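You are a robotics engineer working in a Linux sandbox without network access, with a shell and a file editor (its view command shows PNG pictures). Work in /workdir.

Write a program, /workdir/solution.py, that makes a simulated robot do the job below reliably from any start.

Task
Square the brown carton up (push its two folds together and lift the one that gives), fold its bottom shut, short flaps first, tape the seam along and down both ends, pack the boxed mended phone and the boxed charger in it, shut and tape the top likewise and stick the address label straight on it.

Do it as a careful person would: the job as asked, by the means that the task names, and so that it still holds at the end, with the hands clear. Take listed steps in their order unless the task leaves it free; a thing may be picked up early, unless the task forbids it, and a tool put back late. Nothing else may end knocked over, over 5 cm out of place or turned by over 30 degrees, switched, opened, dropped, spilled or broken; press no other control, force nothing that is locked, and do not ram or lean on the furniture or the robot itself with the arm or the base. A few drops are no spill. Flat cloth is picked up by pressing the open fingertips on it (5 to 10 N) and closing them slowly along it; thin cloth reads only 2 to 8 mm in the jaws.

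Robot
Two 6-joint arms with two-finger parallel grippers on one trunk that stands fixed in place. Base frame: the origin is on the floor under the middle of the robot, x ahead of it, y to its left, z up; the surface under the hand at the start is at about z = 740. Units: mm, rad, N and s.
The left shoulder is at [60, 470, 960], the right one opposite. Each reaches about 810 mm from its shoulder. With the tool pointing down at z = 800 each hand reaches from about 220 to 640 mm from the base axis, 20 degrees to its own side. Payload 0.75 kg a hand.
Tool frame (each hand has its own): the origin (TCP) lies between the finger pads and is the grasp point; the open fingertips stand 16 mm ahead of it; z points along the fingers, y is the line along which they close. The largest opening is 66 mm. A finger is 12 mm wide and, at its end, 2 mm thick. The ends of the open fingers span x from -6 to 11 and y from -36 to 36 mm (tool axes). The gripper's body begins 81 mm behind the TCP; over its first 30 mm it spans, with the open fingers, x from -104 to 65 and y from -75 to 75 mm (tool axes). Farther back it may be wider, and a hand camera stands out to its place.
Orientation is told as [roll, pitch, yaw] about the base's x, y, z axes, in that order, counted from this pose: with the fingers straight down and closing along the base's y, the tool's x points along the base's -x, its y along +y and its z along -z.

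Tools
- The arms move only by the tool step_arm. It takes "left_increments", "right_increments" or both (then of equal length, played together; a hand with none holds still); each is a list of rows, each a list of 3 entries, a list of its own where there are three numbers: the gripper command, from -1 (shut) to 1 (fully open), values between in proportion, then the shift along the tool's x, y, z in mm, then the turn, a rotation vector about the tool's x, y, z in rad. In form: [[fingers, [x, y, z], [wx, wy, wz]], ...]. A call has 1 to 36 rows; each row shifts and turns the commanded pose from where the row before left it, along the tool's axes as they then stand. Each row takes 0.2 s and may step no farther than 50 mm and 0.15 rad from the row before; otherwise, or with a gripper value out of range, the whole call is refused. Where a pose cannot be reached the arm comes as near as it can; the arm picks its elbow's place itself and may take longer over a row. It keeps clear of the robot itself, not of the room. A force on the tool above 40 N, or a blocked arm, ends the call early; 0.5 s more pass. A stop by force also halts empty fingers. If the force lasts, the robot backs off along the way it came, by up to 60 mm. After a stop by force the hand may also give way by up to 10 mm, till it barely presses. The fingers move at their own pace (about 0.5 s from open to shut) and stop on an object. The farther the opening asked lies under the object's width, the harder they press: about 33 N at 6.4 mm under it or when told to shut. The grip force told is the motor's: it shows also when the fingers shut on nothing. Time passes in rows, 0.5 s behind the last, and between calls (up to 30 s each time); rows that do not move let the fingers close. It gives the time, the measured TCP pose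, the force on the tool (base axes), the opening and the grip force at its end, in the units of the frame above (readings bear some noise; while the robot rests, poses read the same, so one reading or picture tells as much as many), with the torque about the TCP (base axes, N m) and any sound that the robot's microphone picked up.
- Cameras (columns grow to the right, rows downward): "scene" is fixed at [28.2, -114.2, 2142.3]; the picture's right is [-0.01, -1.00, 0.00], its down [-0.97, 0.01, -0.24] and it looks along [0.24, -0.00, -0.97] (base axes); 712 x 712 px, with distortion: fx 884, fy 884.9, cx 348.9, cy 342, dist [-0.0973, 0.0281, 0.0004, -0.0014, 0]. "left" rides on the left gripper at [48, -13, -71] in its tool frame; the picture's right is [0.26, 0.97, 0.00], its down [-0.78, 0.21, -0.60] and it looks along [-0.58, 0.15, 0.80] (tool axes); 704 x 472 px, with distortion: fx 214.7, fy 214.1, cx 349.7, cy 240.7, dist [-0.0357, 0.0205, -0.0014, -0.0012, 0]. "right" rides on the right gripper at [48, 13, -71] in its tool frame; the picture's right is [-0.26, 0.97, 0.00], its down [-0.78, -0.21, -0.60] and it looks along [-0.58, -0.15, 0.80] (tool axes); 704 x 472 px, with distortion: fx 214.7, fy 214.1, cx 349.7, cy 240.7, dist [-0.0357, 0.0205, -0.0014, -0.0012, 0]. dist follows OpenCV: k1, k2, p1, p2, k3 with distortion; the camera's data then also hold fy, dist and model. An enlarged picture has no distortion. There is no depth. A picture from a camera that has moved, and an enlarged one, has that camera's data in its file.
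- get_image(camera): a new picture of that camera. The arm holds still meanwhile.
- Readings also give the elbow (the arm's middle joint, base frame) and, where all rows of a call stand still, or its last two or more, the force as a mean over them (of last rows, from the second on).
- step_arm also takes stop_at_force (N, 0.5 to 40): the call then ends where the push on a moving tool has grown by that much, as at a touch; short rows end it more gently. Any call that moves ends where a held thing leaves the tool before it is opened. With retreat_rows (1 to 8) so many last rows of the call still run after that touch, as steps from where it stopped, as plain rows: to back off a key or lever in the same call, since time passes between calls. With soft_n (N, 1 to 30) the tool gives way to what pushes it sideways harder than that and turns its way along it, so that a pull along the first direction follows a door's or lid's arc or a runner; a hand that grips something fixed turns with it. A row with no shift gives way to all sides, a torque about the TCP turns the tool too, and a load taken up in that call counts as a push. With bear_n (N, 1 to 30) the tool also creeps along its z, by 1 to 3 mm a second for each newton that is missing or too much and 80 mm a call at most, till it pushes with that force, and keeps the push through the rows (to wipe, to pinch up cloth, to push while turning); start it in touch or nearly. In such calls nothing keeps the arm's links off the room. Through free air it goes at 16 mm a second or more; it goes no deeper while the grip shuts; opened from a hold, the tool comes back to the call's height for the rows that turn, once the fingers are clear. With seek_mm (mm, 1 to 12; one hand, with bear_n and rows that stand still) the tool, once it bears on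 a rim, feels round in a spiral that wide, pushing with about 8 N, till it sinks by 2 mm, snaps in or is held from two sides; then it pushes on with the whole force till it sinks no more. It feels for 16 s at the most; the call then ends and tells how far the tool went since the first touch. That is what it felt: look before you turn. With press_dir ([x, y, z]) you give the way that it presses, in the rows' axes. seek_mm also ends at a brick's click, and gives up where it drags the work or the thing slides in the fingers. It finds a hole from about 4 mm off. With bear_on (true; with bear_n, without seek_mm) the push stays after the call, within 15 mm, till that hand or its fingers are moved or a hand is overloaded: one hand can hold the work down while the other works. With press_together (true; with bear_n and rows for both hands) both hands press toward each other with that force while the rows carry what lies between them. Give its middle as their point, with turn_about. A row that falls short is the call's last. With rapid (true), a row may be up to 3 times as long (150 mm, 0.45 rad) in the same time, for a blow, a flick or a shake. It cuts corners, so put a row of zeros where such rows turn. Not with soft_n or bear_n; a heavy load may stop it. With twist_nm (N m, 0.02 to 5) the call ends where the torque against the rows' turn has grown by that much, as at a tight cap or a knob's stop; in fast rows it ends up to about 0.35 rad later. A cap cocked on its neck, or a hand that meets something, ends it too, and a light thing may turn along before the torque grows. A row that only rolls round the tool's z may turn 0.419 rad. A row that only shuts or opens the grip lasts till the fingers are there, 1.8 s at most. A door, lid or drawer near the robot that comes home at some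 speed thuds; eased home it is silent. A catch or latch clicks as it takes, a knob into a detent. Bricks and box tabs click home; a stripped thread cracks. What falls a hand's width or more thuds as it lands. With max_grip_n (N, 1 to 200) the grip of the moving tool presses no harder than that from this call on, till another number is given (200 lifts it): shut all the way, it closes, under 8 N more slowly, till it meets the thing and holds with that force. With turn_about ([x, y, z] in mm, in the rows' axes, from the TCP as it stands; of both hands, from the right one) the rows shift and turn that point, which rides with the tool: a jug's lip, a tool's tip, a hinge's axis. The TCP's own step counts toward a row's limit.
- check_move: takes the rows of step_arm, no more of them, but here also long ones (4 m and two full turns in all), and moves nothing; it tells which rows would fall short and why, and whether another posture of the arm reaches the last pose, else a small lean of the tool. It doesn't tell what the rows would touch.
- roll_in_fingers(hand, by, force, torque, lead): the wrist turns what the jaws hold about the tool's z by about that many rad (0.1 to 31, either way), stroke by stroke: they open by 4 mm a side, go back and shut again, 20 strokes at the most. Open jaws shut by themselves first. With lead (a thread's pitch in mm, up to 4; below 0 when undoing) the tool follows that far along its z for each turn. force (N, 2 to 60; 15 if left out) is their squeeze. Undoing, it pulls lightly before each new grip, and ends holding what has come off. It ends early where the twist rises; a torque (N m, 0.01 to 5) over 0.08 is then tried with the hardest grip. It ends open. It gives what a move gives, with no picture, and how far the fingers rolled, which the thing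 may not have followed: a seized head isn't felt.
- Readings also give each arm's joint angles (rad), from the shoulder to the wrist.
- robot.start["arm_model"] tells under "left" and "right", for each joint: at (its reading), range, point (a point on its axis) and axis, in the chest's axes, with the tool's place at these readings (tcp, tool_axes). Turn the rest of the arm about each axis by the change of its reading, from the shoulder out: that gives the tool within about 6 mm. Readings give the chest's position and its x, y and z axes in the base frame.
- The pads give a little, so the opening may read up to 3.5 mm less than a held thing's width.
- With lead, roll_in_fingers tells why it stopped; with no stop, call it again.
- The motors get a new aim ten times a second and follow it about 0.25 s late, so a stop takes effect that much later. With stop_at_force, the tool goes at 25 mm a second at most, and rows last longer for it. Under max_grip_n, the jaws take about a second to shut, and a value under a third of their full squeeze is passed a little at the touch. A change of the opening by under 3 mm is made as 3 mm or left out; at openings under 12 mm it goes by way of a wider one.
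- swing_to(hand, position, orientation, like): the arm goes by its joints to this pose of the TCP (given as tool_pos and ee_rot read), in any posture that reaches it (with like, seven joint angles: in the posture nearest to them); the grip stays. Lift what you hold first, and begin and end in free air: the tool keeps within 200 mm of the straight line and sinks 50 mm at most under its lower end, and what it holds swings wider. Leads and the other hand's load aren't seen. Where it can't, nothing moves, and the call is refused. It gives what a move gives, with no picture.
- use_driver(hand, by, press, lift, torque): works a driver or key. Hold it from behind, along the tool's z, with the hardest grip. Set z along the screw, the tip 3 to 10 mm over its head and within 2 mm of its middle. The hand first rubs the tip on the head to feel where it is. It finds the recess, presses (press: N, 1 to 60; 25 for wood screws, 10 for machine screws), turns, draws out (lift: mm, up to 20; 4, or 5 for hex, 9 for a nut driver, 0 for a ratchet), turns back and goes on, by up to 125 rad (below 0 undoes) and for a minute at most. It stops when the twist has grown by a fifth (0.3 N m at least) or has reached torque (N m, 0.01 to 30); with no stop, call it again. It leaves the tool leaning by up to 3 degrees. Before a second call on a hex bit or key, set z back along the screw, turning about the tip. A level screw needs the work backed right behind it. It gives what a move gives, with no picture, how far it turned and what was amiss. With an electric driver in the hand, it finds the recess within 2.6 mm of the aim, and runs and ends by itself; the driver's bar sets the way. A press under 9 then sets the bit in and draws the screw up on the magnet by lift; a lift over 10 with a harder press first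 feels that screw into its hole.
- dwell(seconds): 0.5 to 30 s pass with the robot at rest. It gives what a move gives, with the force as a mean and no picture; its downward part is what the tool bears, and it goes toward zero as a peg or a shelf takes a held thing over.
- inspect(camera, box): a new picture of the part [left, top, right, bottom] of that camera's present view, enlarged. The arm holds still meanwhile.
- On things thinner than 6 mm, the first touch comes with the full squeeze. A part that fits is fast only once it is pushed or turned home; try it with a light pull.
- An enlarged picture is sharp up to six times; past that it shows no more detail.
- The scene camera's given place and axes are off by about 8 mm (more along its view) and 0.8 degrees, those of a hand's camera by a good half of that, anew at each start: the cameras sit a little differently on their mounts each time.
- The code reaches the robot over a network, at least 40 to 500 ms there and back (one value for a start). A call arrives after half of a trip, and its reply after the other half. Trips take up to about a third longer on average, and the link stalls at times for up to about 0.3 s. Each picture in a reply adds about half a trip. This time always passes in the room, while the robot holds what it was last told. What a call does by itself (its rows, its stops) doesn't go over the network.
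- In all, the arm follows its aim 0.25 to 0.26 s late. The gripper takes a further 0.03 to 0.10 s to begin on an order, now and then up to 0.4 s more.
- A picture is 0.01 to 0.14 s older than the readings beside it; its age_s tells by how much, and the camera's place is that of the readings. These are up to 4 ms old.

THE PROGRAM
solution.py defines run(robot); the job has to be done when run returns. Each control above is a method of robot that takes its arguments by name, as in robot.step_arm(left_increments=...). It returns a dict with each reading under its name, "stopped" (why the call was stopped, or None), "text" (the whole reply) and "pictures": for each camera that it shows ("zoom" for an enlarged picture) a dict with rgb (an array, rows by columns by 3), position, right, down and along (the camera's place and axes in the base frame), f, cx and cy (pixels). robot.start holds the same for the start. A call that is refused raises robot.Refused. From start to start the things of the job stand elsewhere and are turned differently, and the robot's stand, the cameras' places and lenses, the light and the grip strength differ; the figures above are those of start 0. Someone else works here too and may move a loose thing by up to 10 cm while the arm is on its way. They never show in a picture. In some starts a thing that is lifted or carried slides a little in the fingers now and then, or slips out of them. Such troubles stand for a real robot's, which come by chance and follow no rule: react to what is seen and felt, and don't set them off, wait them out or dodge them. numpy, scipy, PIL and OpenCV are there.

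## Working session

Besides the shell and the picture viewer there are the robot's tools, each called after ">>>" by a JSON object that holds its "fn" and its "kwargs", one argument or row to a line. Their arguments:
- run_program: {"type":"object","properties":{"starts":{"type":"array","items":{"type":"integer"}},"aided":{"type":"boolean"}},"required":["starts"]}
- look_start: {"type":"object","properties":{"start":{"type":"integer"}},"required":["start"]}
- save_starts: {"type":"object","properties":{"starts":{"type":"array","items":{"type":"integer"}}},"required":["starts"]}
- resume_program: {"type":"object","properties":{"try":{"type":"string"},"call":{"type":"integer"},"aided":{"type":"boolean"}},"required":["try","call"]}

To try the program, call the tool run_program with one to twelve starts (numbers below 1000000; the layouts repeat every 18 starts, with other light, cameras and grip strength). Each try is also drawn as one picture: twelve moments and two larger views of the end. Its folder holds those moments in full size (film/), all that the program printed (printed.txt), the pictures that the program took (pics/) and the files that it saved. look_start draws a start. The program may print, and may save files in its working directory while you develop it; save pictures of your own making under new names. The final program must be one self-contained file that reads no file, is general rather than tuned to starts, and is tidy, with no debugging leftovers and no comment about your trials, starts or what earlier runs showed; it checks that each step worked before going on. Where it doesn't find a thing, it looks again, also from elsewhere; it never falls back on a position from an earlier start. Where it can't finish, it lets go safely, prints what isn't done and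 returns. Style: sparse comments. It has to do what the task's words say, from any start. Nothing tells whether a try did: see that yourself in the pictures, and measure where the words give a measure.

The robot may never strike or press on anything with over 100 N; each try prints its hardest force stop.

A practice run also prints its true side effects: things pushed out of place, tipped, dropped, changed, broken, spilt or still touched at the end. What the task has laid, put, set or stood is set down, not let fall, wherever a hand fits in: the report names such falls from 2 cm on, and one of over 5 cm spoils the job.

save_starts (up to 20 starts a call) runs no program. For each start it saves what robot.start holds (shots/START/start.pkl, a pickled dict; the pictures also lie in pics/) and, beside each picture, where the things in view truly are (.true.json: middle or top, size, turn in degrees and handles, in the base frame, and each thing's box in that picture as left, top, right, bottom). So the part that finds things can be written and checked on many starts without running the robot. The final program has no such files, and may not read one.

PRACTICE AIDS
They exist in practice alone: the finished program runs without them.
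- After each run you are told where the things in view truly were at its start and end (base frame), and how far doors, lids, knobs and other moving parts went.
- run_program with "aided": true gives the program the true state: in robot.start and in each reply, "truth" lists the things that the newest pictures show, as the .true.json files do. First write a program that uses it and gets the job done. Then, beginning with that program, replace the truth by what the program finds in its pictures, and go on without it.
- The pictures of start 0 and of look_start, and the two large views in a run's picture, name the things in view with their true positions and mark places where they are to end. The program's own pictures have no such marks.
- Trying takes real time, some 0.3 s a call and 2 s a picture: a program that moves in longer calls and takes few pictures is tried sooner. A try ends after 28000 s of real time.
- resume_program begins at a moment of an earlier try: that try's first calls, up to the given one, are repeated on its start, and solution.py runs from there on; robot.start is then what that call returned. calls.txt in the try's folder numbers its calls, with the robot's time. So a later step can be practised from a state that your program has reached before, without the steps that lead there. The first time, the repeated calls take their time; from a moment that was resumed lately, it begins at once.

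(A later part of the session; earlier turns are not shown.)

```bash
cd /workdir && cat src/a_base.py
```

```text
"""Erect, tape, pack and label the brown carton. Units: mm, N, degrees (joints: rad)."""
from collections import namedtuple
from contextlib import suppress
from copy import copy
from itertools import product

import cv2
import numpy as np
from scipy.optimize import least_squares
from scipy.spatial.transform import Rotation


class Failed(Exception):
    """A step did not work."""


class Refused(Failed):
    """The robot did not begin a move."""


# ---------------------------------------------------------------- geometry

X, Y, Z = np.eye(3)
ZERO = np.zeros(3)
TABLE = 740.0
TIP = 16.0

Pose = namedtuple('Pose', 'p R grip push', defaults=(None, ZERO))
Box = namedtuple('Box', 'centre R half')


def vec(*a):
    return np.array(a, float)


def norm(v):
    return np.linalg.norm(v, axis=-1)


def unit(v):
    return v / norm(v)[..., None]


def cos_sin(deg):
    return np.cos(np.radians(deg)), np.sin(np.radians(deg))


def heading(deg):
    return vec(*cos_sin(deg), 0)


def azimuth(v):
    return np.degrees(np.arctan2(v[1], v[0]))


def wrap(a, period=360):
    return (a + period / 2) % period - period / 2


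def across(v):
    return vec(-v[1], v[0], 0)


def from_rotvec(w):
    return cv2.Rodrigues(np.array(w, float))[0]


def rotvec(R):
    return Rotation.from_matrix(R).as_rotvec()


def turn(axis, deg):
    return from_rotvec(axis * np.radians(deg))


def lean(towards, deg):
    c, s = cos_sin(deg)
    return towards * s - Z * c


def hand(along, closing, mount):
    """Tool axes from the fingers' direction, their closing line and the side of the mount."""
    z = unit(along)
    y = unit(closing - z * (closing @ z))
    x = vec(y[1] * z[2] - y[2] * z[1], y[2] * z[0] - y[0] * z[2], y[0] * z[1] - y[1] * z[0])
    sign = 1 if x @ mount < 0 else -1
    return np.array([x * sign, y * sign, z]).T


def tip(point, R, grip=None, push=ZERO):
    return Pose(point - R[:, 2] * TIP, R, grip, push)


def moved(pose, shift):
    return Pose(pose.p + shift, pose.R, pose.grip)


def flat_box(x, y, az, length, width, top):
    return Box(vec(x, y, (TABLE + top) / 2), turn(Z, az), vec(length, width, top - TABLE) / 2)


def gaps_to(boxes, balls):
    """Least distance of balls (..., n, 4) to each box."""
    out = []
    for box in boxes:
        d = np.abs((balls[..., :3] - box.centre) @ box.R) - box.half
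        out.append((norm(np.maximum(d, 0)) + np.minimum(d.max(-1), 0) - balls[..., 3]).min(-1))
    return np.stack(out, -1)


# -------------------------------------------------------------- kinematics

SIDES = ('left', 'right')
SHOULDER = {'left': vec(60, 470, 960), 'right': vec(60, -470, 960)}
JOINTS = [0, 1, 3, 4, 5, 6]
JOINT_SIGN = {'left': vec(-1, 1, 1, -1, 1, -1), 'right': np.ones(6)}
LOW = vec(-3.054, -1.815, 0.36, -3.054, -1.832, -3.054)
HIGH = vec(3.054, 1.221, 3.106, 3.054, 2.199, 3.054)
UPPER_ARM, FOREARM, HAND = vec(59.55, 0, 300), 300.0, 199.8
DOWN = np.diag([-1.0, 1, -1])


def spin(axis, angle):
    i, j = (axis + 1) % 3, (axis + 2) % 3
    R = np.zeros(np.shape(angle) + (3, 3))
    R[..., axis, axis] = 1
    R[..., i, i] = R[..., j, j] = np.cos(angle)
    R[..., j, i] = np.sin(angle)
    R[..., i, j] = -R[..., j, i]
    return R


def chain(side, q):
    """Tool place and axes, elbow, wrist and joint axes."""
    frames = [spin(2, q[..., 0])]
    for k, axis in enumerate((1, 1, 2, 1, 2), 1):
        frames.append(frames[-1] @ spin(axis, q[..., k]))
    elbow = SHOULDER[side] + frames[1] @ UPPER_ARM
    wrist = elbow + frames[2][..., 2] * FOREARM
    axes = [R[..., k] for R, k in zip(frames, (2, 1, 1, 2, 1, 2))]
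    return wrist + axes[5] * HAND, frames[5], elbow, wrist, axes


def forward(side, q):
    return chain(side, q)[:2]


def inverse(side, p, R):
    """Joint angles for both wrist postures; out of reach, the elbow is stretched."""
    w = p - R[..., 2] * HAND - SHOULDER[side]
    upper, offset = norm(UPPER_ARM), np.arctan2(UPPER_ARM[0], UPPER_ARM[2])
    bend = np.arccos(np.clip((norm(w) ** 2 - upper ** 2 - FOREARM ** 2) / (2 * upper * FOREARM), -1, 1))
    q0 = np.arctan2(w[..., 1], w[..., 0])
    q1 = (np.arctan2(norm(w[..., :2]), w[..., 2]) - offset
          - np.arctan2(FOREARM * np.sin(bend), upper + FOREARM * np.cos(bend)))
    M = np.swapaxes(spin(2, q0) @ spin(1, q1 + bend + offset), -1, -2) @ R
    q = np.stack([q0, q1, bend + offset, np.arctan2(M[..., 1, 2], M[..., 0, 2]),
                  np.arccos(np.clip(M[..., 2, 2], -1, 1)), np.arctan2(M[..., 2, 1], -M[..., 2, 0])], -1)
    return np.array([q, wrap(q * vec(1, 1, 1, 1, -1, 1) + vec(0, 0, 0, 1, 0, 1) * np.pi, 2 * np.pi)])


def nearest(postures, near):
    postures = near + wrap(postures - near, 2 * np.pi)
    return postures[np.abs(postures - near).sum(1).argmin()]


def joint_margin(q):
    return np.minimum(np.minimum(q - LOW, HIGH - q).min(-1), np.abs(q[..., 4]) + 0.1)


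def joint_torques(side, q, weight=0.0, push=ZERO, point=ZERO):
    """Torques from the links' own weight, and from a load and a push at a point of the tool."""
    p, R, elbow, wrist, axes = chain(side, q)
    axes = np.array(axes)
    pivots = np.array([SHOULDER[side]] * 2 + [elbow] + [wrist] * 3)

    def torque(place, force):
        return (np.cross(place - pivots, force) * axes).sum(1) / 1000

    links = ((7.85, (SHOULDER[side] + elbow) / 2, 2), (8.83, (elbow + wrist) / 2, 3), (8.83, wrist + R[:, 2] * 90, 6))
    own = sum(torque(place, -Z * n) * (np.arange(6) < carriers) for n, place, carriers in links)
    return own, torque(p + R @ point * 0.38, -Z * weight) + torque(p + R @ point, -push)


def sag(side, q, *load):
    """Where the soft joints come to rest off their aim, after falling and after rising."""
    own, extra = joint_torques(side, q, *load)
    return (vec(36, 154, 50, 60, 70, 50) + own * vec(0, 35, 28, 120, 65, 0) + extra * vec(40, 75, 50, 90, 100, 100)) / 1e4, \
        (-vec(34, 85, 133, 40, 50, 50) + own * vec(0, 15, 30, 110, 60, 0) + extra * vec(40, 20, 30, 120, 100, 100)) / 1e4


def hand_balls(gap):
    fingers = [(0, s * (gap / 2 + y), z, r) for s in (-1, 1)
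               for y, z, r in ((1, 10, 7), (5, -5, 12), (9, -25, 19), (13, -50, 27))]
    rail = [(0, y, -88, 24) for y in (-58, -30, 0, 30, 58)]
    rest = [(42, 0, -84, 30), (-87, 0, -116, 38), (-45, 0, -120, 32)] + [(0, 0, z, 42) for z in (-125, -160, -200)]
    return np.array(fingers + rail + rest, float)


class Arm:
    """One arm: its calibration, its readings and what it was last told."""

    def __init__(self, side):
        self.side = side
        self.offsets, self.shift = np.zeros(6), ZERO
        self.rising = np.full(6, 0.5)
        self.empty()

    def empty(self):
        self.weight, self.point, self.load = 0.0, Z * TIP, None

    def read(self, reply):
        def value(name):
            return np.array(reply[f'{self.side}_{name}'], float)

        self.told = value('tool_pos'), Rotation.from_euler('xyz', value('ee_rot')).as_matrix() @ DOWN
        self.q = nearest(inverse(self.side, *self.told), value('joint angles')[JOINTS] * JOINT_SIGN[self.side])
        self.p, self.R = self.forward(self.q)
        self.force, self.torque, self.gap = value('contact_force'), value('ft_torque'), float(value('finger_gap'))

    def forward(self, q):
        p, R = forward(self.side, q + self.offsets)
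        return p + self.shift, R

    def inverse(self, pose, near):
        return nearest(inverse(self.side, pose.p - self.shift, pose.R) - self.offsets, near)

    def reach(self, pose, near):
        """Joint angles within their stops; where that needs it, the hand leans about its working point."""
        def miss(q):
            p, R = self.forward(q)
            return np.r_[p - pose.p + (R - pose.R) @ self.point, 40 * rotvec(pose.R.T @ R)]

        q = self.inverse(pose, near)
        if (q < LOW).any() or (q > HIGH).any():
            q = least_squares(miss, np.clip(q, LOW + 0.1, HIGH - 0.1), bounds=(LOW, HIGH)).x
        if norm(miss(q)) > 9 or np.abs(q - near).max() > 0.5:
            raise Failed(f'the {self.side} arm cannot reach {pose.p.round()}')
        return q

    def along(self, way):
        """Joint angles along a way, for both wrist postures."""
        q = inverse(self.side, np.array([w.p for w in way]) - self.shift, np.array([w.R for w in way]))
        return np.unwrap(q - self.offsets, axis=1)

    def balls(self, q, grip=None, load=None):
        p, R, elbow, wrist, _ = chain(self.side, q + self.offsets)
        own = hand_balls(33 * ((self.aim.grip if grip is None else grip) + 1))
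        if load is not None:
            own = np.vstack([hand_balls(45), load])
        t = np.linspace(0, 0.86, 7)[:, None]
        elbow, wrist = elbow[..., None, :], wrist[..., None, :]
        centres = np.concatenate([own[:, :3] @ np.swapaxes(R, -1, -2) + p[..., None, :], elbow + (wrist - elbow) * t,
                                  elbow + (SHOULDER[self.side] - elbow) * t[1:5]], -2) + self.shift
        radii = np.r_[own[:, 3], [38] * 7, [45] * 4]
        return np.concatenate([centres, np.broadcast_to(radii[:, None], centres.shape[:-1] + (1,))], -1)

    def strain(self, q):
        """The torque on the shoulder, which gives way at about 12.5 N m."""
        p, R, elbow, wrist, axes = chain(self.side, q)
        places = zip((3.92, 8.34, 4.41, 8.83, self.weight), (SHOULDER[self.side], elbow, wrist, wrist + R[..., 2] * 90, p))
        return (np.cross(sum(n * (place - SHOULDER[self.side]) for n, place in places), -Z) * axes[1]).sum(-1) / 1000

    def lag(self):
        """How far the working point is from where it was sent."""
        return self.p + self.R @ self.point - self.aim.p - self.aim.R @ self.point


# ------------------------------------------------------------------ motion

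PARK = {'left': vec(0.55, -0.8, 2.0, 0, 1.5, 0), 'right': vec(-0.55, -0.8, 2.0, 0, 1.5, 0)}
LEVER = vec(550, 500, 400, 150, 220, 110)
PLATFORM = Box(vec(-200, 0, 783), np.eye(3), vec(377, 700, 50))
TABLE_TOP = Box(vec(500, 0, TABLE - 100), np.eye(3), vec(900, 1500, 100))


class Rig:
    """Moves the arms, making up for the give in their joints and keeping them off known things."""

    def __init__(self, robot):
        self.robot = robot
        self.arm = {side: Arm(side) for side in SIDES}
        self.boxes, self.hull = {'platform': PLATFORM}, TABLE_TOP
        self.heard = ''
        self.read(robot.start)
        for arm in self.arm.values():
            arm.command, arm.aim, arm.q_aim = arm.told, Pose(arm.p, arm.R, 1.0), arm.q

    def read(self, reply):
        if 'left_tool_pos' in reply:
            for arm in self.arm.values():
                arm.read(reply)
        self.heard += f" {reply.get('heard') or ''}"
        return reply

    def call(self, name, **arguments):
        try:
            return self.read(getattr(self.robot, name)(**arguments))
        except self.robot.Refused as refusal:
            raise Refused(f'{name} was refused: {refusal}')

    def hears(self, sound):
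        """Whether the sound was heard since the last time of asking."""
        heard, self.heard = self.heard, ''
        return sound in heard

    def dwell(self, seconds):
        self.call('dwell', seconds=seconds)

    def fingers(self, side, grip, force=200):
        arm = self.arm[side]
        arm.aim = arm.aim._replace(grip=grip)
        self.call('step_arm', max_grip_n=force, **{side + '_increments': [[grip, [0, 0, 0], [0, 0, 0]]]})
        return arm.gap

    def swing(self, side, q):
        arm = self.arm[side]
        p, R = forward(side, q)
        like = np.zeros(7)
        like[JOINTS] = q * JOINT_SIGN[side]
        reply = self.call('swing_to', hand=side, position=p.tolist(), like=like.tolist(),
                          orientation=Rotation.from_matrix(R @ DOWN).as_euler('xyz').tolist())
        arm.rising = np.clip(0.5 + (q - arm.q_aim) / 0.002, 0, 1)
        arm.command, arm.aim, arm.q_aim = (p, R), Pose(*arm.forward(q), arm.aim.grip), q
        self.check(reply, [side])

    def check(self, reply, sides):
        if reply['stopped']:
            for side, arm in self.arm.items():
                if side in sides or arm.aim.push.any():
                    arm.command, arm.aim, arm.q_aim = None, Pose(arm.p, arm.R, arm.aim.grip), arm.q
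            raise Failed(reply['stopped'])

    def rows(self, side, path):
        """For each pose of a path: the row to send, and the arm's state after it."""
        arm = self.arm[side]
        q, rising, (p, R) = arm.q_aim, arm.rising, arm.command
        out = []
        for pose in path:
            before, q = q, arm.reach(pose, q)
            rising = np.clip(rising + (q - before) / 0.002, 0, 1)
            after_fall, after_rise = sag(side, q, arm.weight, pose.push, arm.point)
            p_next, R_next = forward(side, q - after_fall - (after_rise - after_fall) * rising)
            shift, twist = R.T @ (p_next - p), rotvec(R.T @ R_next)
            shift, twist = shift * 49.9 / max(49.9, norm(shift)), twist * 0.1499 / max(0.1499, norm(twist))
            p, R = p + R @ shift, R @ from_rotvec(twist)
            out.append(([float(pose.grip), shift.tolist(), twist.tolist()], ((p, R), pose, q, rising)))
        return out

    def play(self, paths, **options):
        for side in paths:
            if self.arm[side].command is None:
                self.swing(side, self.arm[side].q)
        rows = {side: self.rows(side, path) for side, path in paths.items()}
        size = 4 if any(self.arm[side].weight > 3 for side in paths) else 36
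        for i in range(0, min(map(len, rows.values())), size):
            parts = {side: rows[side][i:i + size] for side in rows}
            reply = self.call('step_arm', **{side + '_increments': [row for row, _ in part]
                                             for side, part in parts.items()}, **options)
            self.check(reply, paths)
            for side, part in parts.items():
                arm = self.arm[side]
                arm.command, arm.aim, arm.q_aim, arm.rising = part[-1][1]

    def follow(self, ways, step=30, twist=0.11, **options):
        """Straight moves through each hand's poses; the hands keep in time with each other."""
        paths = {side: [self.arm[side].aim] for side in ways}
        joints = {side: self.arm[side].q_aim for side in ways}
        for goals in zip(*ways.values()):
            legs = {side: (paths[side][-1], goal) for side, goal in zip(ways, goals)}
            count = max(max(norm(b.p - a.p) / step, norm(rotvec(a.R.T @ b.R)) / twist, norm(b.push - a.push) / 4, 1)
                        for a, b in legs.values())
            for _ in range(4):
                parts = {side: between(a, b, int(np.ceil(count))) for side, (a, b) in legs.items()}
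                angles = {side: [joints[side]] for side in ways}
                for side, part in parts.items():
                    for pose in part:
                        angles[side].append(self.arm[side].inverse(pose, angles[side][-1]))
                jump = max(np.abs(np.diff(q, axis=0)).max() for q in angles.values())
                if jump < 0.2:
                    break
                count = np.ceil(count) * min(jump / 0.17, 2)
            for side in ways:
                paths[side] += parts[side]
                joints[side] = angles[side][-1]
        self.play({side: path[1:] for side, path in paths.items()}, **options)

    def go(self, side, *way, **options):
        self.follow({side: way}, **options)

    def both(self, *pairs, **options):
        self.follow(dict(zip(SIDES, zip(*pairs))), **options)

    def glide(self, goals):
        """Moves in a straight line of the joint angles."""
        for count in range(2, 200):
            t = np.linspace(0, 1, count + 1)[:, None]
            lines = {side: self.arm[side].q_aim * (1 - t) + q * t for side, q in goals.items()}
            poses = {side: self.arm[side].forward(q) for side, q in lines.items()}
            if (all(np.abs(q[1] - q[0]).max() < 0.14 for q in lines.values()) and
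                    all(norm(np.diff(p, axis=0)).max() < 38 and norm(rotvec(R[1:] @ R[:-1].transpose(0, 2, 1))).max() < 0.12
                        for p, R in poses.values())):
                break
        self.play({side: [Pose(p, R, self.arm[side].aim.grip) for p, R in zip(*poses[side])][1:] for side in goals})

    def clearance(self, side):
        arm, other = self.arm[side], self.arm[SIDES[side == 'left']]
        obstacle = other.balls(other.q_aim, load=other.load)
        boxes = [TABLE_TOP, self.hull, *self.boxes.values()]

        def gaps(q):
            balls = arm.balls(q, load=arm.load)
            apart = norm(balls[..., None, :3] - obstacle[:, :3]) - balls[..., None, 3] - obstacle[:, 3]
            return np.concatenate([gaps_to(boxes, balls), np.stack([apart.min((-1, -2)), 100 * (12 - arm.strain(q))], -1)], -1)
        return gaps

    def route(self, side, goal, margin):
        """Joint angles to pass on a free way to the goal, if there is one."""
        arm, gaps = self.arm[side], self.clearance(side)
        start = arm.q_aim
        ends = [(q, gaps(q) - 3) for q in (start, goal)]

        def free(a, b):
            stops = [a] + wrist_flip(a, b) + [b]
            q = np.vstack([np.linspace(i, j, int(norm((j - i) * LEVER) / 14) + 2) for i, j in zip(stops, stops[1:])])
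            need = np.min([gap + margin / 200 * norm((q - end) * LEVER)[:, None] for end, gap in ends], 0)
            need = np.minimum(need, margin)
            return all((gaps(q[k::4]) >= need[k::4]).all() for k in range(min(4, len(q))))

        def shortened(way):
            k = next(k for k in range(len(way) - 1, 0, -1) if k == 1 or free(way[0], way[k]))
            return [way[k]] + (shortened(way[k:]) if k < len(way) - 1 else [])

        for rise in (0, 40, 90, 140):
            poses = between(*[Pose(*arm.forward(q)) for q in (start, goal)], 4)
            way = [arm.inverse(moved(pose, Z * rise), start + (goal - start) * t)
                   for pose, t in zip([Pose(*arm.forward(start))] + poses, np.linspace(0, 1, 5))]
            way = [start] + way * (rise > 0) + [goal]
            if (not rise or joint_margin(np.array(way[1:-1])).min() > 0.05) and all(map(free, way, way[1:])):
                return shortened(way)
        random = np.random.default_rng(0)
        trees, found = ([[start]], [[goal]]), []
        for i in range(900):
            k = i % 2
            branch = trees[k][random.integers(len(trees[k]))]
            if random.random() < 0.5:
                p, R = arm.forward(branch[-1])
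                p = p + random.normal(0, 50, 3) + Z * random.uniform(0, 130) - R[:, 2] * random.uniform(0, 90)
                q = arm.inverse(Pose(p, R), branch[-1])
            else:
                q = branch[-1] + ((goal, start)[k] - branch[-1]) * random.random() + random.normal(0, 130, 6) / LEVER
            if joint_margin(q) < 0.05 or abs(q[4]) < 0.3 or not free(branch[-1], q):
                continue
            trees[k].append(branch + [q])
            other = min(trees[1 - k], key=lambda b: norm((b[-1] - q) * LEVER))
            if free(q, other[-1]):
                found.append((branch + [q] + other[::-1])[::1 - 2 * k])
            if len(found) > 2 or found and i > 200:
                break
        return found and shortened(min(found, key=lambda w: norm(np.diff(w, axis=0) * LEVER).sum()))

    def travel(self, side, goal):
        arm = self.arm[side]
        if arm.command is not None and np.abs(goal - arm.q_aim).max() < 1e-3:
            return
        way = self.route(side, goal, 30) or self.route(side, goal, 15) or self.route(side, goal, 4)
        if not way:
            raise Failed(f'no free way for the {side} arm')
        for q in way:
            flip = wrist_flip(arm.q_aim, q)
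            if flip:
                self.glide({side: flip[0]})
                self.swing(side, flip[1])
            self.glide({side: q})
        with suppress(Refused):  # brings the robot's own aim back in line with ours
            self.swing(side, goal)

    def enter(self, side, way):
        """Goes to a way's first pose, in a posture from which all of the way is in reach."""
        arm = self.arm[side]
        q = max(arm.along(way), key=lambda q: min(joint_margin(q).min(), 0.25) - 0.01 * np.abs(q[0] - arm.q_aim).sum())
        q = list(map(arm.reach, way, q))
        if way[0].grip is not None and way[0].grip != arm.aim.grip and arm.load is None:
            self.fingers(side, way[0].grip)
        self.travel(side, q[0])

    def enter_both(self, pairs):
        for side, way in zip(SIDES, zip(*pairs)):
            self.enter(side, way)

    def park(self, *sides):
        for side in sides or SIDES:
            self.travel(side, PARK[side])


def wrist_flip(a, b):
    """Rows cannot take the wrist through its stretched pose: the ends of a swing through it, if the way needs one."""
    if a[4] * b[4] >= 0:
        return []
    q = a + (b - a) * a[4] / (a[4] - b[4])
    return [q + vec(0, 0, 0, 0, 0.25, 0) * np.sign(end[4]) for end in (a, b)]


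def between(a, b, count):
    twist = rotvec(a.R.T @ b.R)
    return [Pose(a.p + (b.p - a.p) * t, a.R @ from_rotvec(twist * t), a.grip if b.grip is None else b.grip,
                 a.push + (b.push - a.push) * t) for t in np.arange(1, count + 1) / count]
```

>>> {"fn": "run_program", "kwargs": {
  "starts": [20,25,27,30,31,32,33,34],
  "aided": true
}}

```text
start 20: the program ran to its end; ended at 1462 s after 728 calls; force stops 1, the hardest at 40 N; side effects: none; picture: runs/098_start20/film.png
truly, at the start (base frame, mm): brown carton middle [418.0, 47.0, 742.0], turned -93.0 degrees; boxed mended phone middle [243.0, 255.0, 765.0], turned -87.0 degrees; brown carton inside top [373.0, 50.0, 818.0], turned -93.0 degrees; boxed charger middle [432.0, 240.0, 755.0], turned -80.0 degrees; address label middle [533.0, 263.0, 815.0], turned -84.0 degrees; brown carton back bottom flap middle [320.0, -97.0, 751.0], turned to 0.0 degrees (shut 90.0, open 0.0); brown carton back wall middle [409.0, -102.0, 751.0], turned to 178.0 degrees (shut 90.0, open 0.0); brown carton front bottom flap middle [329.0, 53.0, 742.0], turned to 0.0 degrees (shut 90.0, open 0.0); label feeder middle [559.0, 266.0, 777.0], turned -84.0 degrees; brown carton back top flap middle [498.0, -108.0, 751.0], turned to 0.0 degrees (shut 90.0, open 0.0); brown carton left bottom flap middle [335.0, 87.0, 748.0], turned to 0.0 degrees (shut 90.0, open 0.0); brown carton left wall middle [420.0, 82.0, 748.0], turned to 2.0 degrees (shut 90.0, open 0.0); grey caddy middle [391.0, 540.0, 764.0], turned -90.0 degrees; brown carton front top flap middle [507.0, 42.0, 742.0], turned to 0.0 degrees (shut 90.0, open 0.0); brown carton left top flap middle [505.0, 77.0, 748.0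], turned to 0.0 degrees (shut 90.0, open 0.0); red tape gun middle [394.0, -371.0, 769.0], turned 10.0 degrees
truly, at the end (base frame, mm): brown carton middle [404.0, -236.0, 792.0], turned 179.0 degrees; boxed mended phone middle [417.0, -158.0, 770.0], turned -91.0 degrees; boxed charger middle [358.0, -160.0, 762.0], turned -91.0 degrees; address label middle [400.0, -131.0, 845.0], turned -90.0 degrees; orange press pad middle [315.0, -554.0, 767.0], turned -90.0 degrees; bare display middle [308.0, -658.0, 766.0], turned -90.0 degrees; cracked black glass middle [324.0, -658.0, 768.0], turned -90.0 degrees; press pad rest middle [315.0, -554.0, 752.0], turned -90.0 degrees; display rest middle [308.0, -704.0, 752.0], turned -90.0 degrees; bare display middle [308.0, -750.0, 766.0], turned -90.0 degrees; cracked gold glass middle [324.0, -750.0, 768.0], turned -90.0 degrees; grey caddy middle [391.0, 540.0, 764.0], turned -90.0 degrees; red dust blower middle [450.0, 705.0, 800.0], turned -90.0 degrees
truly, parts that move: brown carton back bottom flap turns from 90 (shut) to 0 (open) degrees: 0 at the start, 0 to 90.4 on the way, 90 at the end; brown carton back wall turns from 90 (shut) to 0 (open) degrees: 178 at the start, 46.7 to 178 on the way, 92.3 at the end; brown carton front bottom flap turns from 90 (shut) to 0 (open) degrees: 0 at the start, -1.5 to 90.4 on the way, 90 at the end; brown carton back top flap turns from 90 (shut) to 0 (open) degrees: 0 at the start, -42.5 to 90.3 on the way, 90.3 at the end; brown carton left bottom flap turns from 90 (shut) to 0 (open) degrees: 0 at the start, 0 to 155 on the way, 89.7 at the end; brown carton left wall turns from 90 (shut) to 0 (open) degrees: 2 at the start, 2 to 133.3 on the way, 87.7 at the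 end; brown carton front top flap turns from 90 (shut) to 0 (open) degrees: 0 at the start, -39.9 to 90.4 on the way, 90.2 at the end; brown carton left top flap turns from 90 (shut) to 0 (open) degrees: 0 at the start, 0 to 153.4 on the way, 92.9 at the end
  @138 step 2 Trying again: stopped in row 22 (right hand): the force on the tool passed its limit at 40 N (the readings are from after the stop); the commanded pose is now the measured one
label [-3 28 2] skew 1.0 0
calls 728 cpu 96

start 25: the program ran to its end; ended at 1346 s after 667 calls; force stops 0; side effects: none; picture: runs/098_start25/film.png
truly, at the start (base frame, mm): brown carton middle [362.0, -165.0, 742.0], turned -84.0 degrees; boxed mended phone middle [337.0, 72.0, 765.0], turned 77.0 degrees; brown carton inside top [318.0, -170.0, 818.0], turned -84.0 degrees; boxed charger middle [447.0, 110.0, 755.0], turned 86.0 degrees; address label middle [548.0, 79.0, 815.0], turned -94.0 degrees; label feeder middle [574.0, 77.0, 777.0], turned -94.0 degrees; brown carton back wall middle [377.0, -314.0, 751.0], turned to 178.0 degrees (shut 90.0, open 0.0); brown carton left wall middle [358.0, -130.0, 748.0], turned to 2.0 degrees (shut 90.0, open 0.0); brown carton back bottom flap middle [289.0, -323.0, 751.0], turned to 0.0 degrees (shut 90.0, open 0.0); brown carton left top flap middle [443.0, -122.0, 748.0], turned to 0.0 degrees (shut 90.0, open 0.0); brown carton front bottom flap middle [274.0, -174.0, 742.0], turned to 0.0 degrees (shut 90.0, open 0.0); brown carton left bottom flap middle [274.0, -139.0, 748.0], turned to 0.0 degrees (shut 90.0, open 0.0); brown carton back top flap middle [465.0, -305.0, 751.0], turned to 0.0 degrees (shut 90.0, open 0.0); brown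 carton front top flap middle [450.0, -156.0, 742.0], turned to 0.0 degrees (shut 90.0, open 0.0); grey caddy middle [441.0, 390.0, 764.0], turned -90.0 degrees; red tape gun middle [444.0, -521.0, 769.0], turned 10.0 degrees
truly, at the end (base frame, mm): brown carton middle [385.0, -215.0, 792.0], turned -179.0 degrees; boxed mended phone middle [396.0, -138.0, 770.0], turned -89.0 degrees; brown carton inside top [383.0, -138.0, 748.0], turned -179.0 degrees; boxed charger middle [340.0, -142.0, 762.0], turned -88.0 degrees; address label middle [376.0, -110.0, 845.0], turned -88.0 degrees; orange press pad middle [365.0, -704.0, 767.0], turned -90.0 degrees; press pad rest middle [365.0, -704.0, 752.0], turned -90.0 degrees; red tape gun middle [439.0, -524.0, 769.0], turned 11.0 degrees; red dust blower middle [500.0, 555.0, 800.0], turned -90.0 degrees
truly, parts that move: brown carton back wall turns from 90 (shut) to 0 (open) degrees: 178 at the start, 45 to 178 on the way, 92.4 at the end; brown carton left wall turns from 90 (shut) to 0 (open) degrees: 2 at the start, 2 to 135 on the way, 87.6 at the end; brown carton back bottom flap turns from 90 (shut) to 0 (open) degrees: 0 at the start, 0 to 90.4 on the way, 90 at the end; brown carton left top flap turns from 90 (shut) to 0 (open) degrees: 0 at the start, 0 to 153.7 on the way, 92.9 at the end; brown carton front bottom flap turns from 90 (shut) to 0 (open) degrees: 0 at the start, -1 to 90.4 on the way, 90 at the end; brown carton left bottom flap turns from 90 (shut) to 0 (open) degrees: 0 at the start, 0 to 154.8 on the way, 89.7 at the end; brown carton back top flap turns from 90 (shut) to 0 (open) degrees: 0 at the start, -39.5 to 90.4 on the way, 90.4 at the end; brown carton front top flap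 turns from 90 (shut) to 0 (open) degrees: 0 at the start, -45.9 to 90.4 on the way, 90.2 at the end
label [-4 28 2] skew 1.0 0
calls 667 cpu 84

start 27: the program ran to its end; ended at 1366 s after 754 calls; force stops 0; side effects: none; picture: runs/098_start27/film.png
truly, at the start (base frame, mm): brown carton middle [378.0, -125.0, 742.0], turned -92.0 degrees; boxed mended phone middle [313.0, 136.0, 765.0], turned 102.0 degrees; brown carton inside top [333.0, -123.0, 818.0], turned -92.0 degrees; boxed charger middle [458.0, 108.0, 755.0], turned -138.0 degrees; address label middle [608.0, 111.0, 815.0], turned -68.0 degrees; brown carton left bottom flap middle [294.0, -87.0, 748.0], turned to 0.0 degrees (shut 90.0, open 0.0); brown carton front bottom flap middle [289.0, -122.0, 742.0], turned to 0.0 degrees (shut 90.0, open 0.0); brown carton left wall middle [379.0, -90.0, 748.0], turned to 2.0 degrees (shut 90.0, open 0.0); brown carton back bottom flap middle [283.0, -271.0, 751.0], turned to 0.0 degrees (shut 90.0, open 0.0); brown carton back wall middle [372.0, -275.0, 751.0], turned to 178.0 degrees (shut 90.0, open 0.0); brown carton left top flap middle [464.0, -93.0, 748.0], turned to 0.0 degrees (shut 90.0, open 0.0); brown carton front top flap middle [466.0, -128.0, 742.0], turned to 0.0 degrees (shut 90.0, open 0.0); brown carton back top flap middle [461.0, -278.0, 751.0], turned to 0.0 degrees (shut 90.0, open 0.0); label feeder middle [632.0, 121.0, 777.0], turned -68.0 degrees; red tape gun middle [444.0, -471.0, 769.0], turned 10.0 degrees
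truly, at the end (base frame, mm): brown carton middle [421.0, -225.0, 792.0], turned -175.0 degrees; boxed mended phone middle [427.0, -146.0, 770.0], turned 95.0 degrees; boxed charger middle [369.0, -151.0, 762.0], turned 96.0 degrees; address label middle [404.0, -119.0, 846.0], turned -85.0 degrees; orange press pad middle [365.0, -654.0, 767.0], turned -90.0 degrees; press pad rest middle [365.0, -654.0, 752.0], turned -90.0 degrees; bare display middle [358.0, -758.0, 766.0], turned -90.0 degrees; cracked black glass middle [374.0, -758.0, 768.0], turned -90.0 degrees; red dust blower middle [500.0, 605.0, 800.0], turned -90.0 degrees
truly, parts that move: brown carton left bottom flap turns from 90 (shut) to 0 (open) degrees: 0 at the start, 0 to 154.7 on the way, 89.7 at the end; brown carton front bottom flap turns from 90 (shut) to 0 (open) degrees: 0 at the start, -1.8 to 90.4 on the way, 90 at the end; brown carton left wall turns from 90 (shut) to 0 (open) degrees: 2 at the start, 2 to 134.5 on the way, 87.5 at the end; brown carton back bottom flap turns from 90 (shut) to 0 (open) degrees: 0 at the start, 0 to 90.4 on the way, 90 at the end; brown carton back wall turns from 90 (shut) to 0 (open) degrees: 178 at the start, 45.5 to 178 on the way, 92.5 at the end; brown carton left top flap turns from 90 (shut) to 0 (open) degrees: 0 at the start, 0 to 153.3 on the way, 92.8 at the end; brown carton front top flap turns from 90 (shut) to 0 (open) degrees: 0 at the start, -43.9 to 90.4 on the way, 90.2 at the end; brown carton back top flap turns from 90 (shut) to 0 (open) degrees: 0 at the start, -37.1 to 90.4 on the way, 90.4 at the end
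  @571 step 17 Trying again: no tape was laid on the end wall
label [-4 30 4] skew -0.0 0
calls 754 cpu 103

start 30: the program ran to its end; ended at 1393 s after 681 calls; force stops 0; side effects: none; picture: runs/098_start30/film.png
truly, at the start (base frame, mm): brown carton middle [431.0, -226.0, 742.0], turned -98.0 degrees; boxed mended phone middle [349.0, 75.0, 765.0], turned -94.0 degrees; brown carton inside top [387.0, -220.0, 818.0], turned -98.0 degrees; boxed charger middle [478.0, -39.0, 755.0], turned 4.0 degrees; address label middle [605.0, 39.0, 815.0], turned -121.0 degrees; brown carton back wall middle [411.0, -374.0, 751.0], turned to 178.0 degrees (shut 90.0, open 0.0); brown carton back top flap middle [499.0, -386.0, 751.0], turned to 0.0 degrees (shut 90.0, open 0.0); brown carton back bottom flap middle [323.0, -363.0, 751.0], turned to 0.0 degrees (shut 90.0, open 0.0); brown carton front top flap middle [519.0, -238.0, 742.0], turned to 0.0 degrees (shut 90.0, open 0.0); brown carton left wall middle [435.0, -191.0, 748.0], turned to 2.0 degrees (shut 90.0, open 0.0); brown carton left top flap middle [520.0, -202.0, 748.0], turned to 0.0 degrees (shut 90.0, open 0.0); brown carton left bottom flap middle [351.0, -180.0, 748.0], turned to 0.0 degrees (shut 90.0, open 0.0); brown carton front bottom flap middle [343.0, -214.0, 742.0], turned to 0.0 degrees (shut 90.0, open 0.0); red tape gun middle [444.0, -571.0, 769.0], turned 10.0 degrees; label feeder middle [628.0, 25.0, 777.0], turned -121.0 degrees; leaflet middle [761.0, -286.0, 873.0], turned -89.0 degrees
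truly, at the end (base frame, mm): brown carton middle [404.0, -233.0, 792.0], turned -179.0 degrees; boxed mended phone middle [417.0, -157.0, 771.0], turned 91.0 degrees; boxed charger middle [357.0, -156.0, 762.0], turned -89.0 degrees; address label middle [397.0, -125.0, 845.0], turned -88.0 degrees; red tape gun middle [425.0, -575.0, 769.0], turned 11.0 degrees; orange press pad middle [365.0, -754.0, 767.0], turned -90.0 degrees
truly, parts that move: brown carton back wall turns from 90 (shut) to 0 (open) degrees: 178 at the start, 45 to 178 on the way, 92.3 at the end; brown carton back top flap turns from 90 (shut) to 0 (open) degrees: 0 at the start, -39.9 to 90.3 on the way, 90.3 at the end; brown carton back bottom flap turns from 90 (shut) to 0 (open) degrees: 0 at the start, 0 to 90.4 on the way, 90 at the end; brown carton front top flap turns from 90 (shut) to 0 (open) degrees: 0 at the start, -46.6 to 90.4 on the way, 90.2 at the end; brown carton left wall turns from 90 (shut) to 0 (open) degrees: 2 at the start, 2 to 135 on the way, 87.7 at the end; brown carton left top flap turns from 90 (shut) to 0 (open) degrees: 0 at the start, 0 to 152.9 on the way, 92.6 at the end; brown carton left bottom flap turns from 90 (shut) to 0 (open) degrees: 0 at the start, 0 to 153.9 on the way, 89.7 at the end; brown carton front bottom flap turns from 90 (shut) to 0 (open) degrees: 0 at the start, -0.3 to 90.4 on the way, 90 at the end
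  @56 step 1 Trying again: the phone was not gripped
  @605 step 17 Trying again: stopped in row 3 (right hand): the held thing left the tool; the commanded pose is now the measured one
label [-2 31 2] skew 1.0 0
calls 681 cpu 84

start 31: the program ran to its end; ended at 1400 s after 703 calls; force stops 0; side effects: none; picture: runs/098_start31/film.png
truly, at the start (base frame, mm): brown carton middle [360.0, -23.0, 742.0], turned -78.0 degrees; boxed mended phone middle [230.0, 230.0, 765.0], turned -100.0 degrees; brown carton inside top [317.0, -32.0, 818.0], turned -78.0 degrees; boxed charger middle [354.0, 252.0, 755.0], turned 47.0 degrees; address label middle [486.0, 274.0, 815.0], turned -112.0 degrees; label feeder middle [511.0, 264.0, 777.0], turned -112.0 degrees; grey caddy middle [341.0, 540.0, 764.0], turned -90.0 degrees; brown carton left bottom flap middle [270.0, -6.0, 748.0], turned to 0.0 degrees (shut 90.0, open 0.0); brown carton front bottom flap middle [273.0, -41.0, 742.0], turned to 0.0 degrees (shut 90.0, open 0.0); brown carton left wall middle [353.0, 11.0, 748.0], turned to 2.0 degrees (shut 90.0, open 0.0); brown carton back bottom flap middle [304.0, -188.0, 751.0], turned to 0.0 degrees (shut 90.0, open 0.0); blue spray bottle middle [480.0, 700.0, 799.0], turned -90.0 degrees; brown carton back wall middle [391.0, -170.0, 751.0], turned to 178.0 degrees (shut 90.0, open 0.0); red dust blower middle [400.0, 705.0, 800.0], turned -90.0 degrees; brown carton left top flap middle [436.0, 29.0, 748.0], turned to 0.0 degrees (shut 90.0, open 0.0); brown carton front top flap middle [447.0, -5.0, 742.0], turned to 0.0 degrees (shut 90.0, open 0.0)
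truly, at the end (base frame, mm): brown carton middle [387.0, -228.0, 792.0], turned -179.0 degrees; boxed mended phone middle [398.0, -150.0, 770.0], turned -89.0 degrees; brown carton inside top [385.0, -151.0, 748.0], turned -179.0 degrees; boxed charger middle [340.0, -152.0, 762.0], turned -89.0 degrees; address label middle [379.0, -125.0, 845.0], turned -89.0 degrees; orange press pad middle [265.0, -554.0, 767.0], turned -90.0 degrees; cracked black glass middle [274.0, -658.0, 768.0], turned -90.0 degrees; bare display middle [258.0, -658.0, 766.0], turned -90.0 degrees; press pad rest middle [265.0, -554.0, 752.0], turned -90.0 degrees; display rest middle [258.0, -704.0, 752.0], turned -90.0 degrees; grey caddy middle [341.0, 540.0, 764.0], turned -90.0 degrees; cracked gold glass middle [274.0, -750.0, 768.0], turned -90.0 degrees; bare display middle [258.0, -750.0, 766.0], turned -90.0 degrees; red dust blower middle [400.0, 705.0, 800.0], turned -90.0 degrees; orange press pad middle [440.0, -554.0, 767.0], turned -90.0 degrees; press pad rest middle [440.0, -554.0, 752.0], turned -90.0 degrees
truly, parts that move: brown carton left bottom flap turns from 90 (shut) to 0 (open) degrees: 0 at the start, 0 to 154.7 on the way, 89.7 at the end; brown carton front bottom flap turns from 90 (shut) to 0 (open) degrees: 0 at the start, 0 to 90.4 on the way, 90 at the end; brown carton left wall turns from 90 (shut) to 0 (open) degrees: 2 at the start, 2 to 133.6 on the way, 87.7 at the end; brown carton back bottom flap turns from 90 (shut) to 0 (open) degrees: 0 at the start, 0 to 90.4 on the way, 90 at the end; brown carton back wall turns from 90 (shut) to 0 (open) degrees: 178 at the start, 46.4 to 178 on the way, 92.3 at the end; brown carton left top flap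 turns from 90 (shut) to 0 (open) degrees: 0 at the start, 0 to 153.2 on the way, 92.7 at the end; brown carton front top flap turns from 90 (shut) to 0 (open) degrees: 0 at the start, -40.7 to 90.4 on the way, 90.2 at the end; brown carton back top flap turns from 90 (shut) to 0 (open) degrees: 0 at the start, -40.8 to 90.3 on the way, 90.3 at the end
  @103 step 1 Trying again: the charger is not where it was put
label [-3 26 2] skew 0.0 0
calls 703 cpu 99

start 32: the program ran to its end; ended at 1309 s after 684 calls; force stops 0; side effects: none; picture: runs/098_start32/film.png
truly, at the start (base frame, mm): brown carton middle [313.0, -58.0, 742.0], turned -101.0 degrees; boxed mended phone middle [271.0, 124.0, 765.0], turned 18.0 degrees; brown carton inside top [269.0, -50.0, 818.0], turned -101.0 degrees; boxed charger middle [282.0, 233.0, 755.0], turned -43.0 degrees; address label middle [486.0, 167.0, 815.0], turned -122.0 degrees; brown carton left wall middle [320.0, -24.0, 748.0], turned to 2.0 degrees (shut 90.0, open 0.0); brown carton left top flap middle [403.0, -40.0, 748.0], turned to 0.0 degrees (shut 90.0, open 0.0); brown carton front top flap middle [400.0, -76.0, 742.0], turned to 0.0 degrees (shut 90.0, open 0.0); brown carton back wall middle [284.0, -205.0, 751.0], turned to 178.0 degrees (shut 90.0, open 0.0); brown carton back top flap middle [371.0, -223.0, 751.0], turned to 0.0 degrees (shut 90.0, open 0.0); label feeder middle [508.0, 153.0, 777.0], turned -122.0 degrees; brown carton left bottom flap middle [236.0, -7.0, 748.0], turned to 0.0 degrees (shut 90.0, open 0.0); brown carton front bottom flap middle [226.0, -41.0, 742.0], turned to 0.0 degrees (shut 90.0, open 0.0); brown carton back bottom flap middle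 [197.0, -188.0, 751.0], turned to 0.0 degrees (shut 90.0, open 0.0); grey caddy middle [341.0, 490.0, 764.0], turned -90.0 degrees; leaflet middle [662.0, -229.0, 873.0], turned -94.0 degrees
truly, at the end (base frame, mm): brown carton middle [390.0, -235.0, 792.0], turned -178.0 degrees; boxed mended phone middle [399.0, -156.0, 770.0], turned -88.0 degrees; brown carton inside top [386.0, -159.0, 748.0], turned -178.0 degrees; boxed charger middle [340.0, -161.0, 762.0], turned -86.0 degrees; address label middle [380.0, -131.0, 845.0], turned -87.0 degrees; orange press pad middle [265.0, -604.0, 767.0], turned -90.0 degrees; press pad rest middle [265.0, -604.0, 752.0], turned -90.0 degrees; cracked black glass middle [274.0, -708.0, 768.0], turned -90.0 degrees; bare display middle [258.0, -708.0, 766.0], turned -90.0 degrees; grey caddy middle [341.0, 490.0, 764.0], turned -90.0 degrees; display rest middle [258.0, -754.0, 752.0], turned -90.0 degrees; red tape gun middle [341.0, -424.0, 769.0], turned 12.0 degrees; orange press pad middle [440.0, -604.0, 767.0], turned -90.0 degrees; cracked gold glass middle [274.0, -800.0, 768.0], turned -90.0 degrees; bare display middle [258.0, -800.0, 766.0], turned -90.0 degrees; blue spray bottle middle [480.0, 650.0, 799.0], turned -90.0 degrees
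truly, parts that move: brown carton left wall turns from 90 (shut) to 0 (open) degrees: 2 at the start, 2 to 135 on the way, 87.7 at the end; brown carton left top flap turns from 90 (shut) to 0 (open) degrees: 0 at the start, 0 to 153.2 on the way, 92.8 at the end; brown carton front top flap turns from 90 (shut) to 0 (open) degrees: 0 at the start, -39.9 to 90.4 on the way, 90.2 at the end; brown carton back wall turns from 90 (shut) to 0 (open) degrees: 178 at the start, 45 to 178 on the way, 92.3 at the end; brown carton back top flap turns from 90 (shut) to 0 (open) degrees: 0 at the start, -40.5 to 90.3 on the way, 90.3 at the end; brown carton left bottom flap turns from 90 (shut) to 0 (open) degrees: 0 at the start, 0 to 155 on the way, 89.7 at the end; brown carton front bottom flap turns from 90 (shut) to 0 (open) degrees: 0 at the start, 0 to 90.4 on the way, 90 at the end; brown carton back bottom flap turns from 90 (shut) to 0 (open) degrees: 0 at the start, 0 to 90.4 on the way, 90 at the end
label [-3 28 2] skew 1.0 0
calls 684 cpu 81

start 33: the program ran to its end; ended at 1578 s after 676 calls; force stops 0; side effects: none; picture: runs/098_start33/film.png
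truly, at the start (base frame, mm): brown carton middle [512.0, -139.0, 742.0], turned -91.0 degrees; boxed mended phone middle [450.0, 66.0, 765.0], turned 14.0 degrees; brown carton inside top [468.0, -138.0, 818.0], turned -91.0 degrees; boxed charger middle [419.0, 203.0, 755.0], turned 89.0 degrees; address label middle [587.0, 74.0, 815.0], turned -85.0 degrees; brown carton back bottom flap middle [421.0, -288.0, 751.0], turned to 0.0 degrees (shut 90.0, open 0.0); brown carton front bottom flap middle [424.0, -138.0, 742.0], turned to 0.0 degrees (shut 90.0, open 0.0); brown carton left bottom flap middle [428.0, -103.0, 748.0], turned to 0.0 degrees (shut 90.0, open 0.0); label feeder middle [613.0, 76.0, 777.0], turned -85.0 degrees; brown carton back wall middle [510.0, -289.0, 751.0], turned to 178.0 degrees (shut 90.0, open 0.0); brown carton left wall middle [513.0, -104.0, 748.0], turned to 2.0 degrees (shut 90.0, open 0.0); grey caddy middle [491.0, 390.0, 764.0], turned -90.0 degrees; brown carton back top flap middle [599.0, -290.0, 751.0], turned to 0.0 degrees (shut 90.0, open 0.0); brown carton front top flap middle [601.0, -140.0, 742.0], turned to 0.0 degrees (shut 90.0, open 0.0); brown carton left top flap middle [598.0, -105.0, 748.0], turned to 0.0 degrees (shut 90.0, open 0.0); red tape gun middle [494.0, -521.0, 769.0], turned 10.0 degrees
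truly, at the end (base frame, mm): brown carton middle [407.0, -233.0, 792.0], turned -179.0 degrees; boxed mended phone middle [417.0, -155.0, 770.0], turned -89.0 degrees; boxed charger middle [364.0, -155.0, 762.0], turned 91.0 degrees; address label middle [400.0, -127.0, 845.0], turned -89.0 degrees; orange press pad middle [415.0, -704.0, 767.0], turned -90.0 degrees; press pad rest middle [415.0, -704.0, 752.0], turned -90.0 degrees
truly, parts that move: brown carton back bottom flap turns from 90 (shut) to 0 (open) degrees: 0 at the start, 0 to 90.4 on the way, 90 at the end; brown carton front bottom flap turns from 90 (shut) to 0 (open) degrees: 0 at the start, -1 to 90.4 on the way, 90 at the end; brown carton left bottom flap turns from 90 (shut) to 0 (open) degrees: 0 at the start, 0 to 155.1 on the way, 89.7 at the end; brown carton back wall turns from 90 (shut) to 0 (open) degrees: 178 at the start, 45 to 178 on the way, 92.5 at the end; brown carton left wall turns from 90 (shut) to 0 (open) degrees: 2 at the start, 2 to 135 on the way, 87.5 at the end; brown carton back top flap turns from 90 (shut) to 0 (open) degrees: 0 at the start, -36.3 to 90.4 on the way, 90.4 at the end; brown carton front top flap turns from 90 (shut) to 0 (open) degrees: 0 at the start, -48.8 to 90.4 on the way, 90.3 at the end; brown carton left top flap turns from 90 (shut) to 0 (open) degrees: 0 at the start, 0 to 153.9 on the way, 93.3 at the end
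  @233 step 6 Trying again: a long flap did not fold
  @600 step 17 Trying again: stopped in row 3 (right hand): the held thing left the tool; the commanded pose is now the measured one
label [-2 29 2] skew 0.0 0
  @661 step 19 Trying again: the right arm cannot reach [ 801. -530.  859.]
  @664 step 19 Trying again: the right arm cannot reach [ 798. -530.  859.]
  @667 step 19 Trying again: the right arm cannot reach [ 798. -530.  859.]
  @670 step 19 Trying again: the right arm cannot reach [ 798. -530.  859.]
  @673 step 19 Trying again: the right arm cannot reach [ 798. -530.  859.]
  @676 step 19 Giving up: the right arm cannot reach [ 798. -530.  859.]
NOT DONE from 19 put the tape gun back
calls 676 cpu 127

start 34: the program ran to its end; ended at 1438 s after 733 calls; force stops 0; side effects: none; picture: runs/098_start34/film.png
truly, at the start (base frame, mm): brown carton middle [434.0, -3.0, 742.0], turned -96.0 degrees; boxed mended phone middle [260.0, 162.0, 765.0], turned -105.0 degrees; brown carton inside top [390.0, 2.0, 818.0], turned -96.0 degrees; boxed charger middle [272.0, 303.0, 755.0], turned -68.0 degrees; address label middle [426.0, 205.0, 815.0], turned -78.0 degrees; brown carton front bottom flap middle [346.0, 7.0, 742.0], turned to 0.0 degrees (shut 90.0, open 0.0); brown carton back bottom flap middle [330.0, -142.0, 751.0], turned to 0.0 degrees (shut 90.0, open 0.0); brown carton left bottom flap middle [354.0, 41.0, 748.0], turned to 0.0 degrees (shut 90.0, open 0.0); brown carton back wall middle [418.0, -152.0, 751.0], turned to 178.0 degrees (shut 90.0, open 0.0); brown carton left wall middle [438.0, 32.0, 748.0], turned to 2.0 degrees (shut 90.0, open 0.0); label feeder middle [451.0, 211.0, 777.0], turned -78.0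 degrees; brown carton front top flap middle [523.0, -12.0, 742.0], turned to 0.0 degrees (shut 90.0, open 0.0); brown carton left top flap middle [523.0, 23.0, 748.0], turned to 0.0 degrees (shut 90.0, open 0.0); brown carton back top flap middle [507.0, -161.0, 751.0], turned to 0.0 degrees (shut 90.0, open 0.0); grey caddy middle [341.0, 490.0, 764.0], turned -90.0 degrees; leaflet middle [699.0, -163.0, 873.0], turned -92.0 degrees
truly, at the end (base frame, mm): brown carton middle [403.0, -238.0, 792.0], turned -179.0 degrees; boxed mended phone middle [414.0, -160.0, 770.0], turned -89.0 degrees; boxed charger middle [358.0, -162.0, 762.0], turned -89.0 degrees; address label middle [399.0, -137.0, 845.0], turned -89.0 degrees; orange press pad middle [265.0, -604.0, 767.0], turned -90.0 degrees; press pad rest middle [265.0, -604.0, 752.0], turned -90.0 degrees; cracked black glass middle [274.0, -708.0, 768.0], turned -90.0 degrees; bare display middle [258.0, -708.0, 766.0], turned -90.0 degrees; red dust blower middle [400.0, 655.0, 800.0], turned -90.0 degrees; grey caddy middle [341.0, 490.0, 764.0], turned -90.0 degrees; red tape gun middle [340.0, -421.0, 769.0], turned 9.0 degrees; display rest middle [258.0, -754.0, 752.0], turned -90.0 degrees; orange press pad middle [440.0, -604.0, 767.0], turned -90.0 degrees; cracked gold glass middle [274.0, -800.0, 768.0], turned -90.0 degrees; bare display middle [258.0, -800.0, 766.0], turned -90.0 degrees; blue spray bottle middle [480.0, 650.0, 799.0], turned -90.0 degrees
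truly, parts that move: brown carton front bottom flap turns from 90 (shut) to 0 (open) degrees: 0 at the start, 0 to 90.5 on the way, 90 at the end; brown carton back bottom flap turns from 90 (shut) to 0 (open) degrees: 0 at the start, 0 to 90.4 on the way, 90 at the end; brown carton left bottom flap turns from 90 (shut) to 0 (open) degrees: 0 at the start, 0 to 155.7 on the way, 89.7 at the end; brown carton back wall turns from 90 (shut) to 0 (open) degrees: 178 at the start, 45 to 178 on the way, 92.3 at the end; brown carton left wall turns from 90 (shut) to 0 (open) degrees: 2 at the start, 2 to 135 on the way, 87.7 at the end; brown carton front top flap turns from 90 (shut) to 0 (open) degrees: 0 at the start, -43.8 to 90.4 on the way, 90.3 at the end; brown carton left top flap turns from 90 (shut) to 0 (open) degrees: 0 at the start, 0 to 153.9 on the way, 93.3 at the end; brown carton back top flap turns from 90 (shut) to 0 (open) degrees: 0 at the start, -39.7 to 90.4 on the way, 90.4 at the end
  @55 step 1 Trying again: the phone may have been moved
  @348 step 7 Trying again: stopped in row 4 (right hand): the held thing left the tool; the commanded pose is now the measured one
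label [1 24 2] skew 0.0 0
calls 733 cpu 133
```

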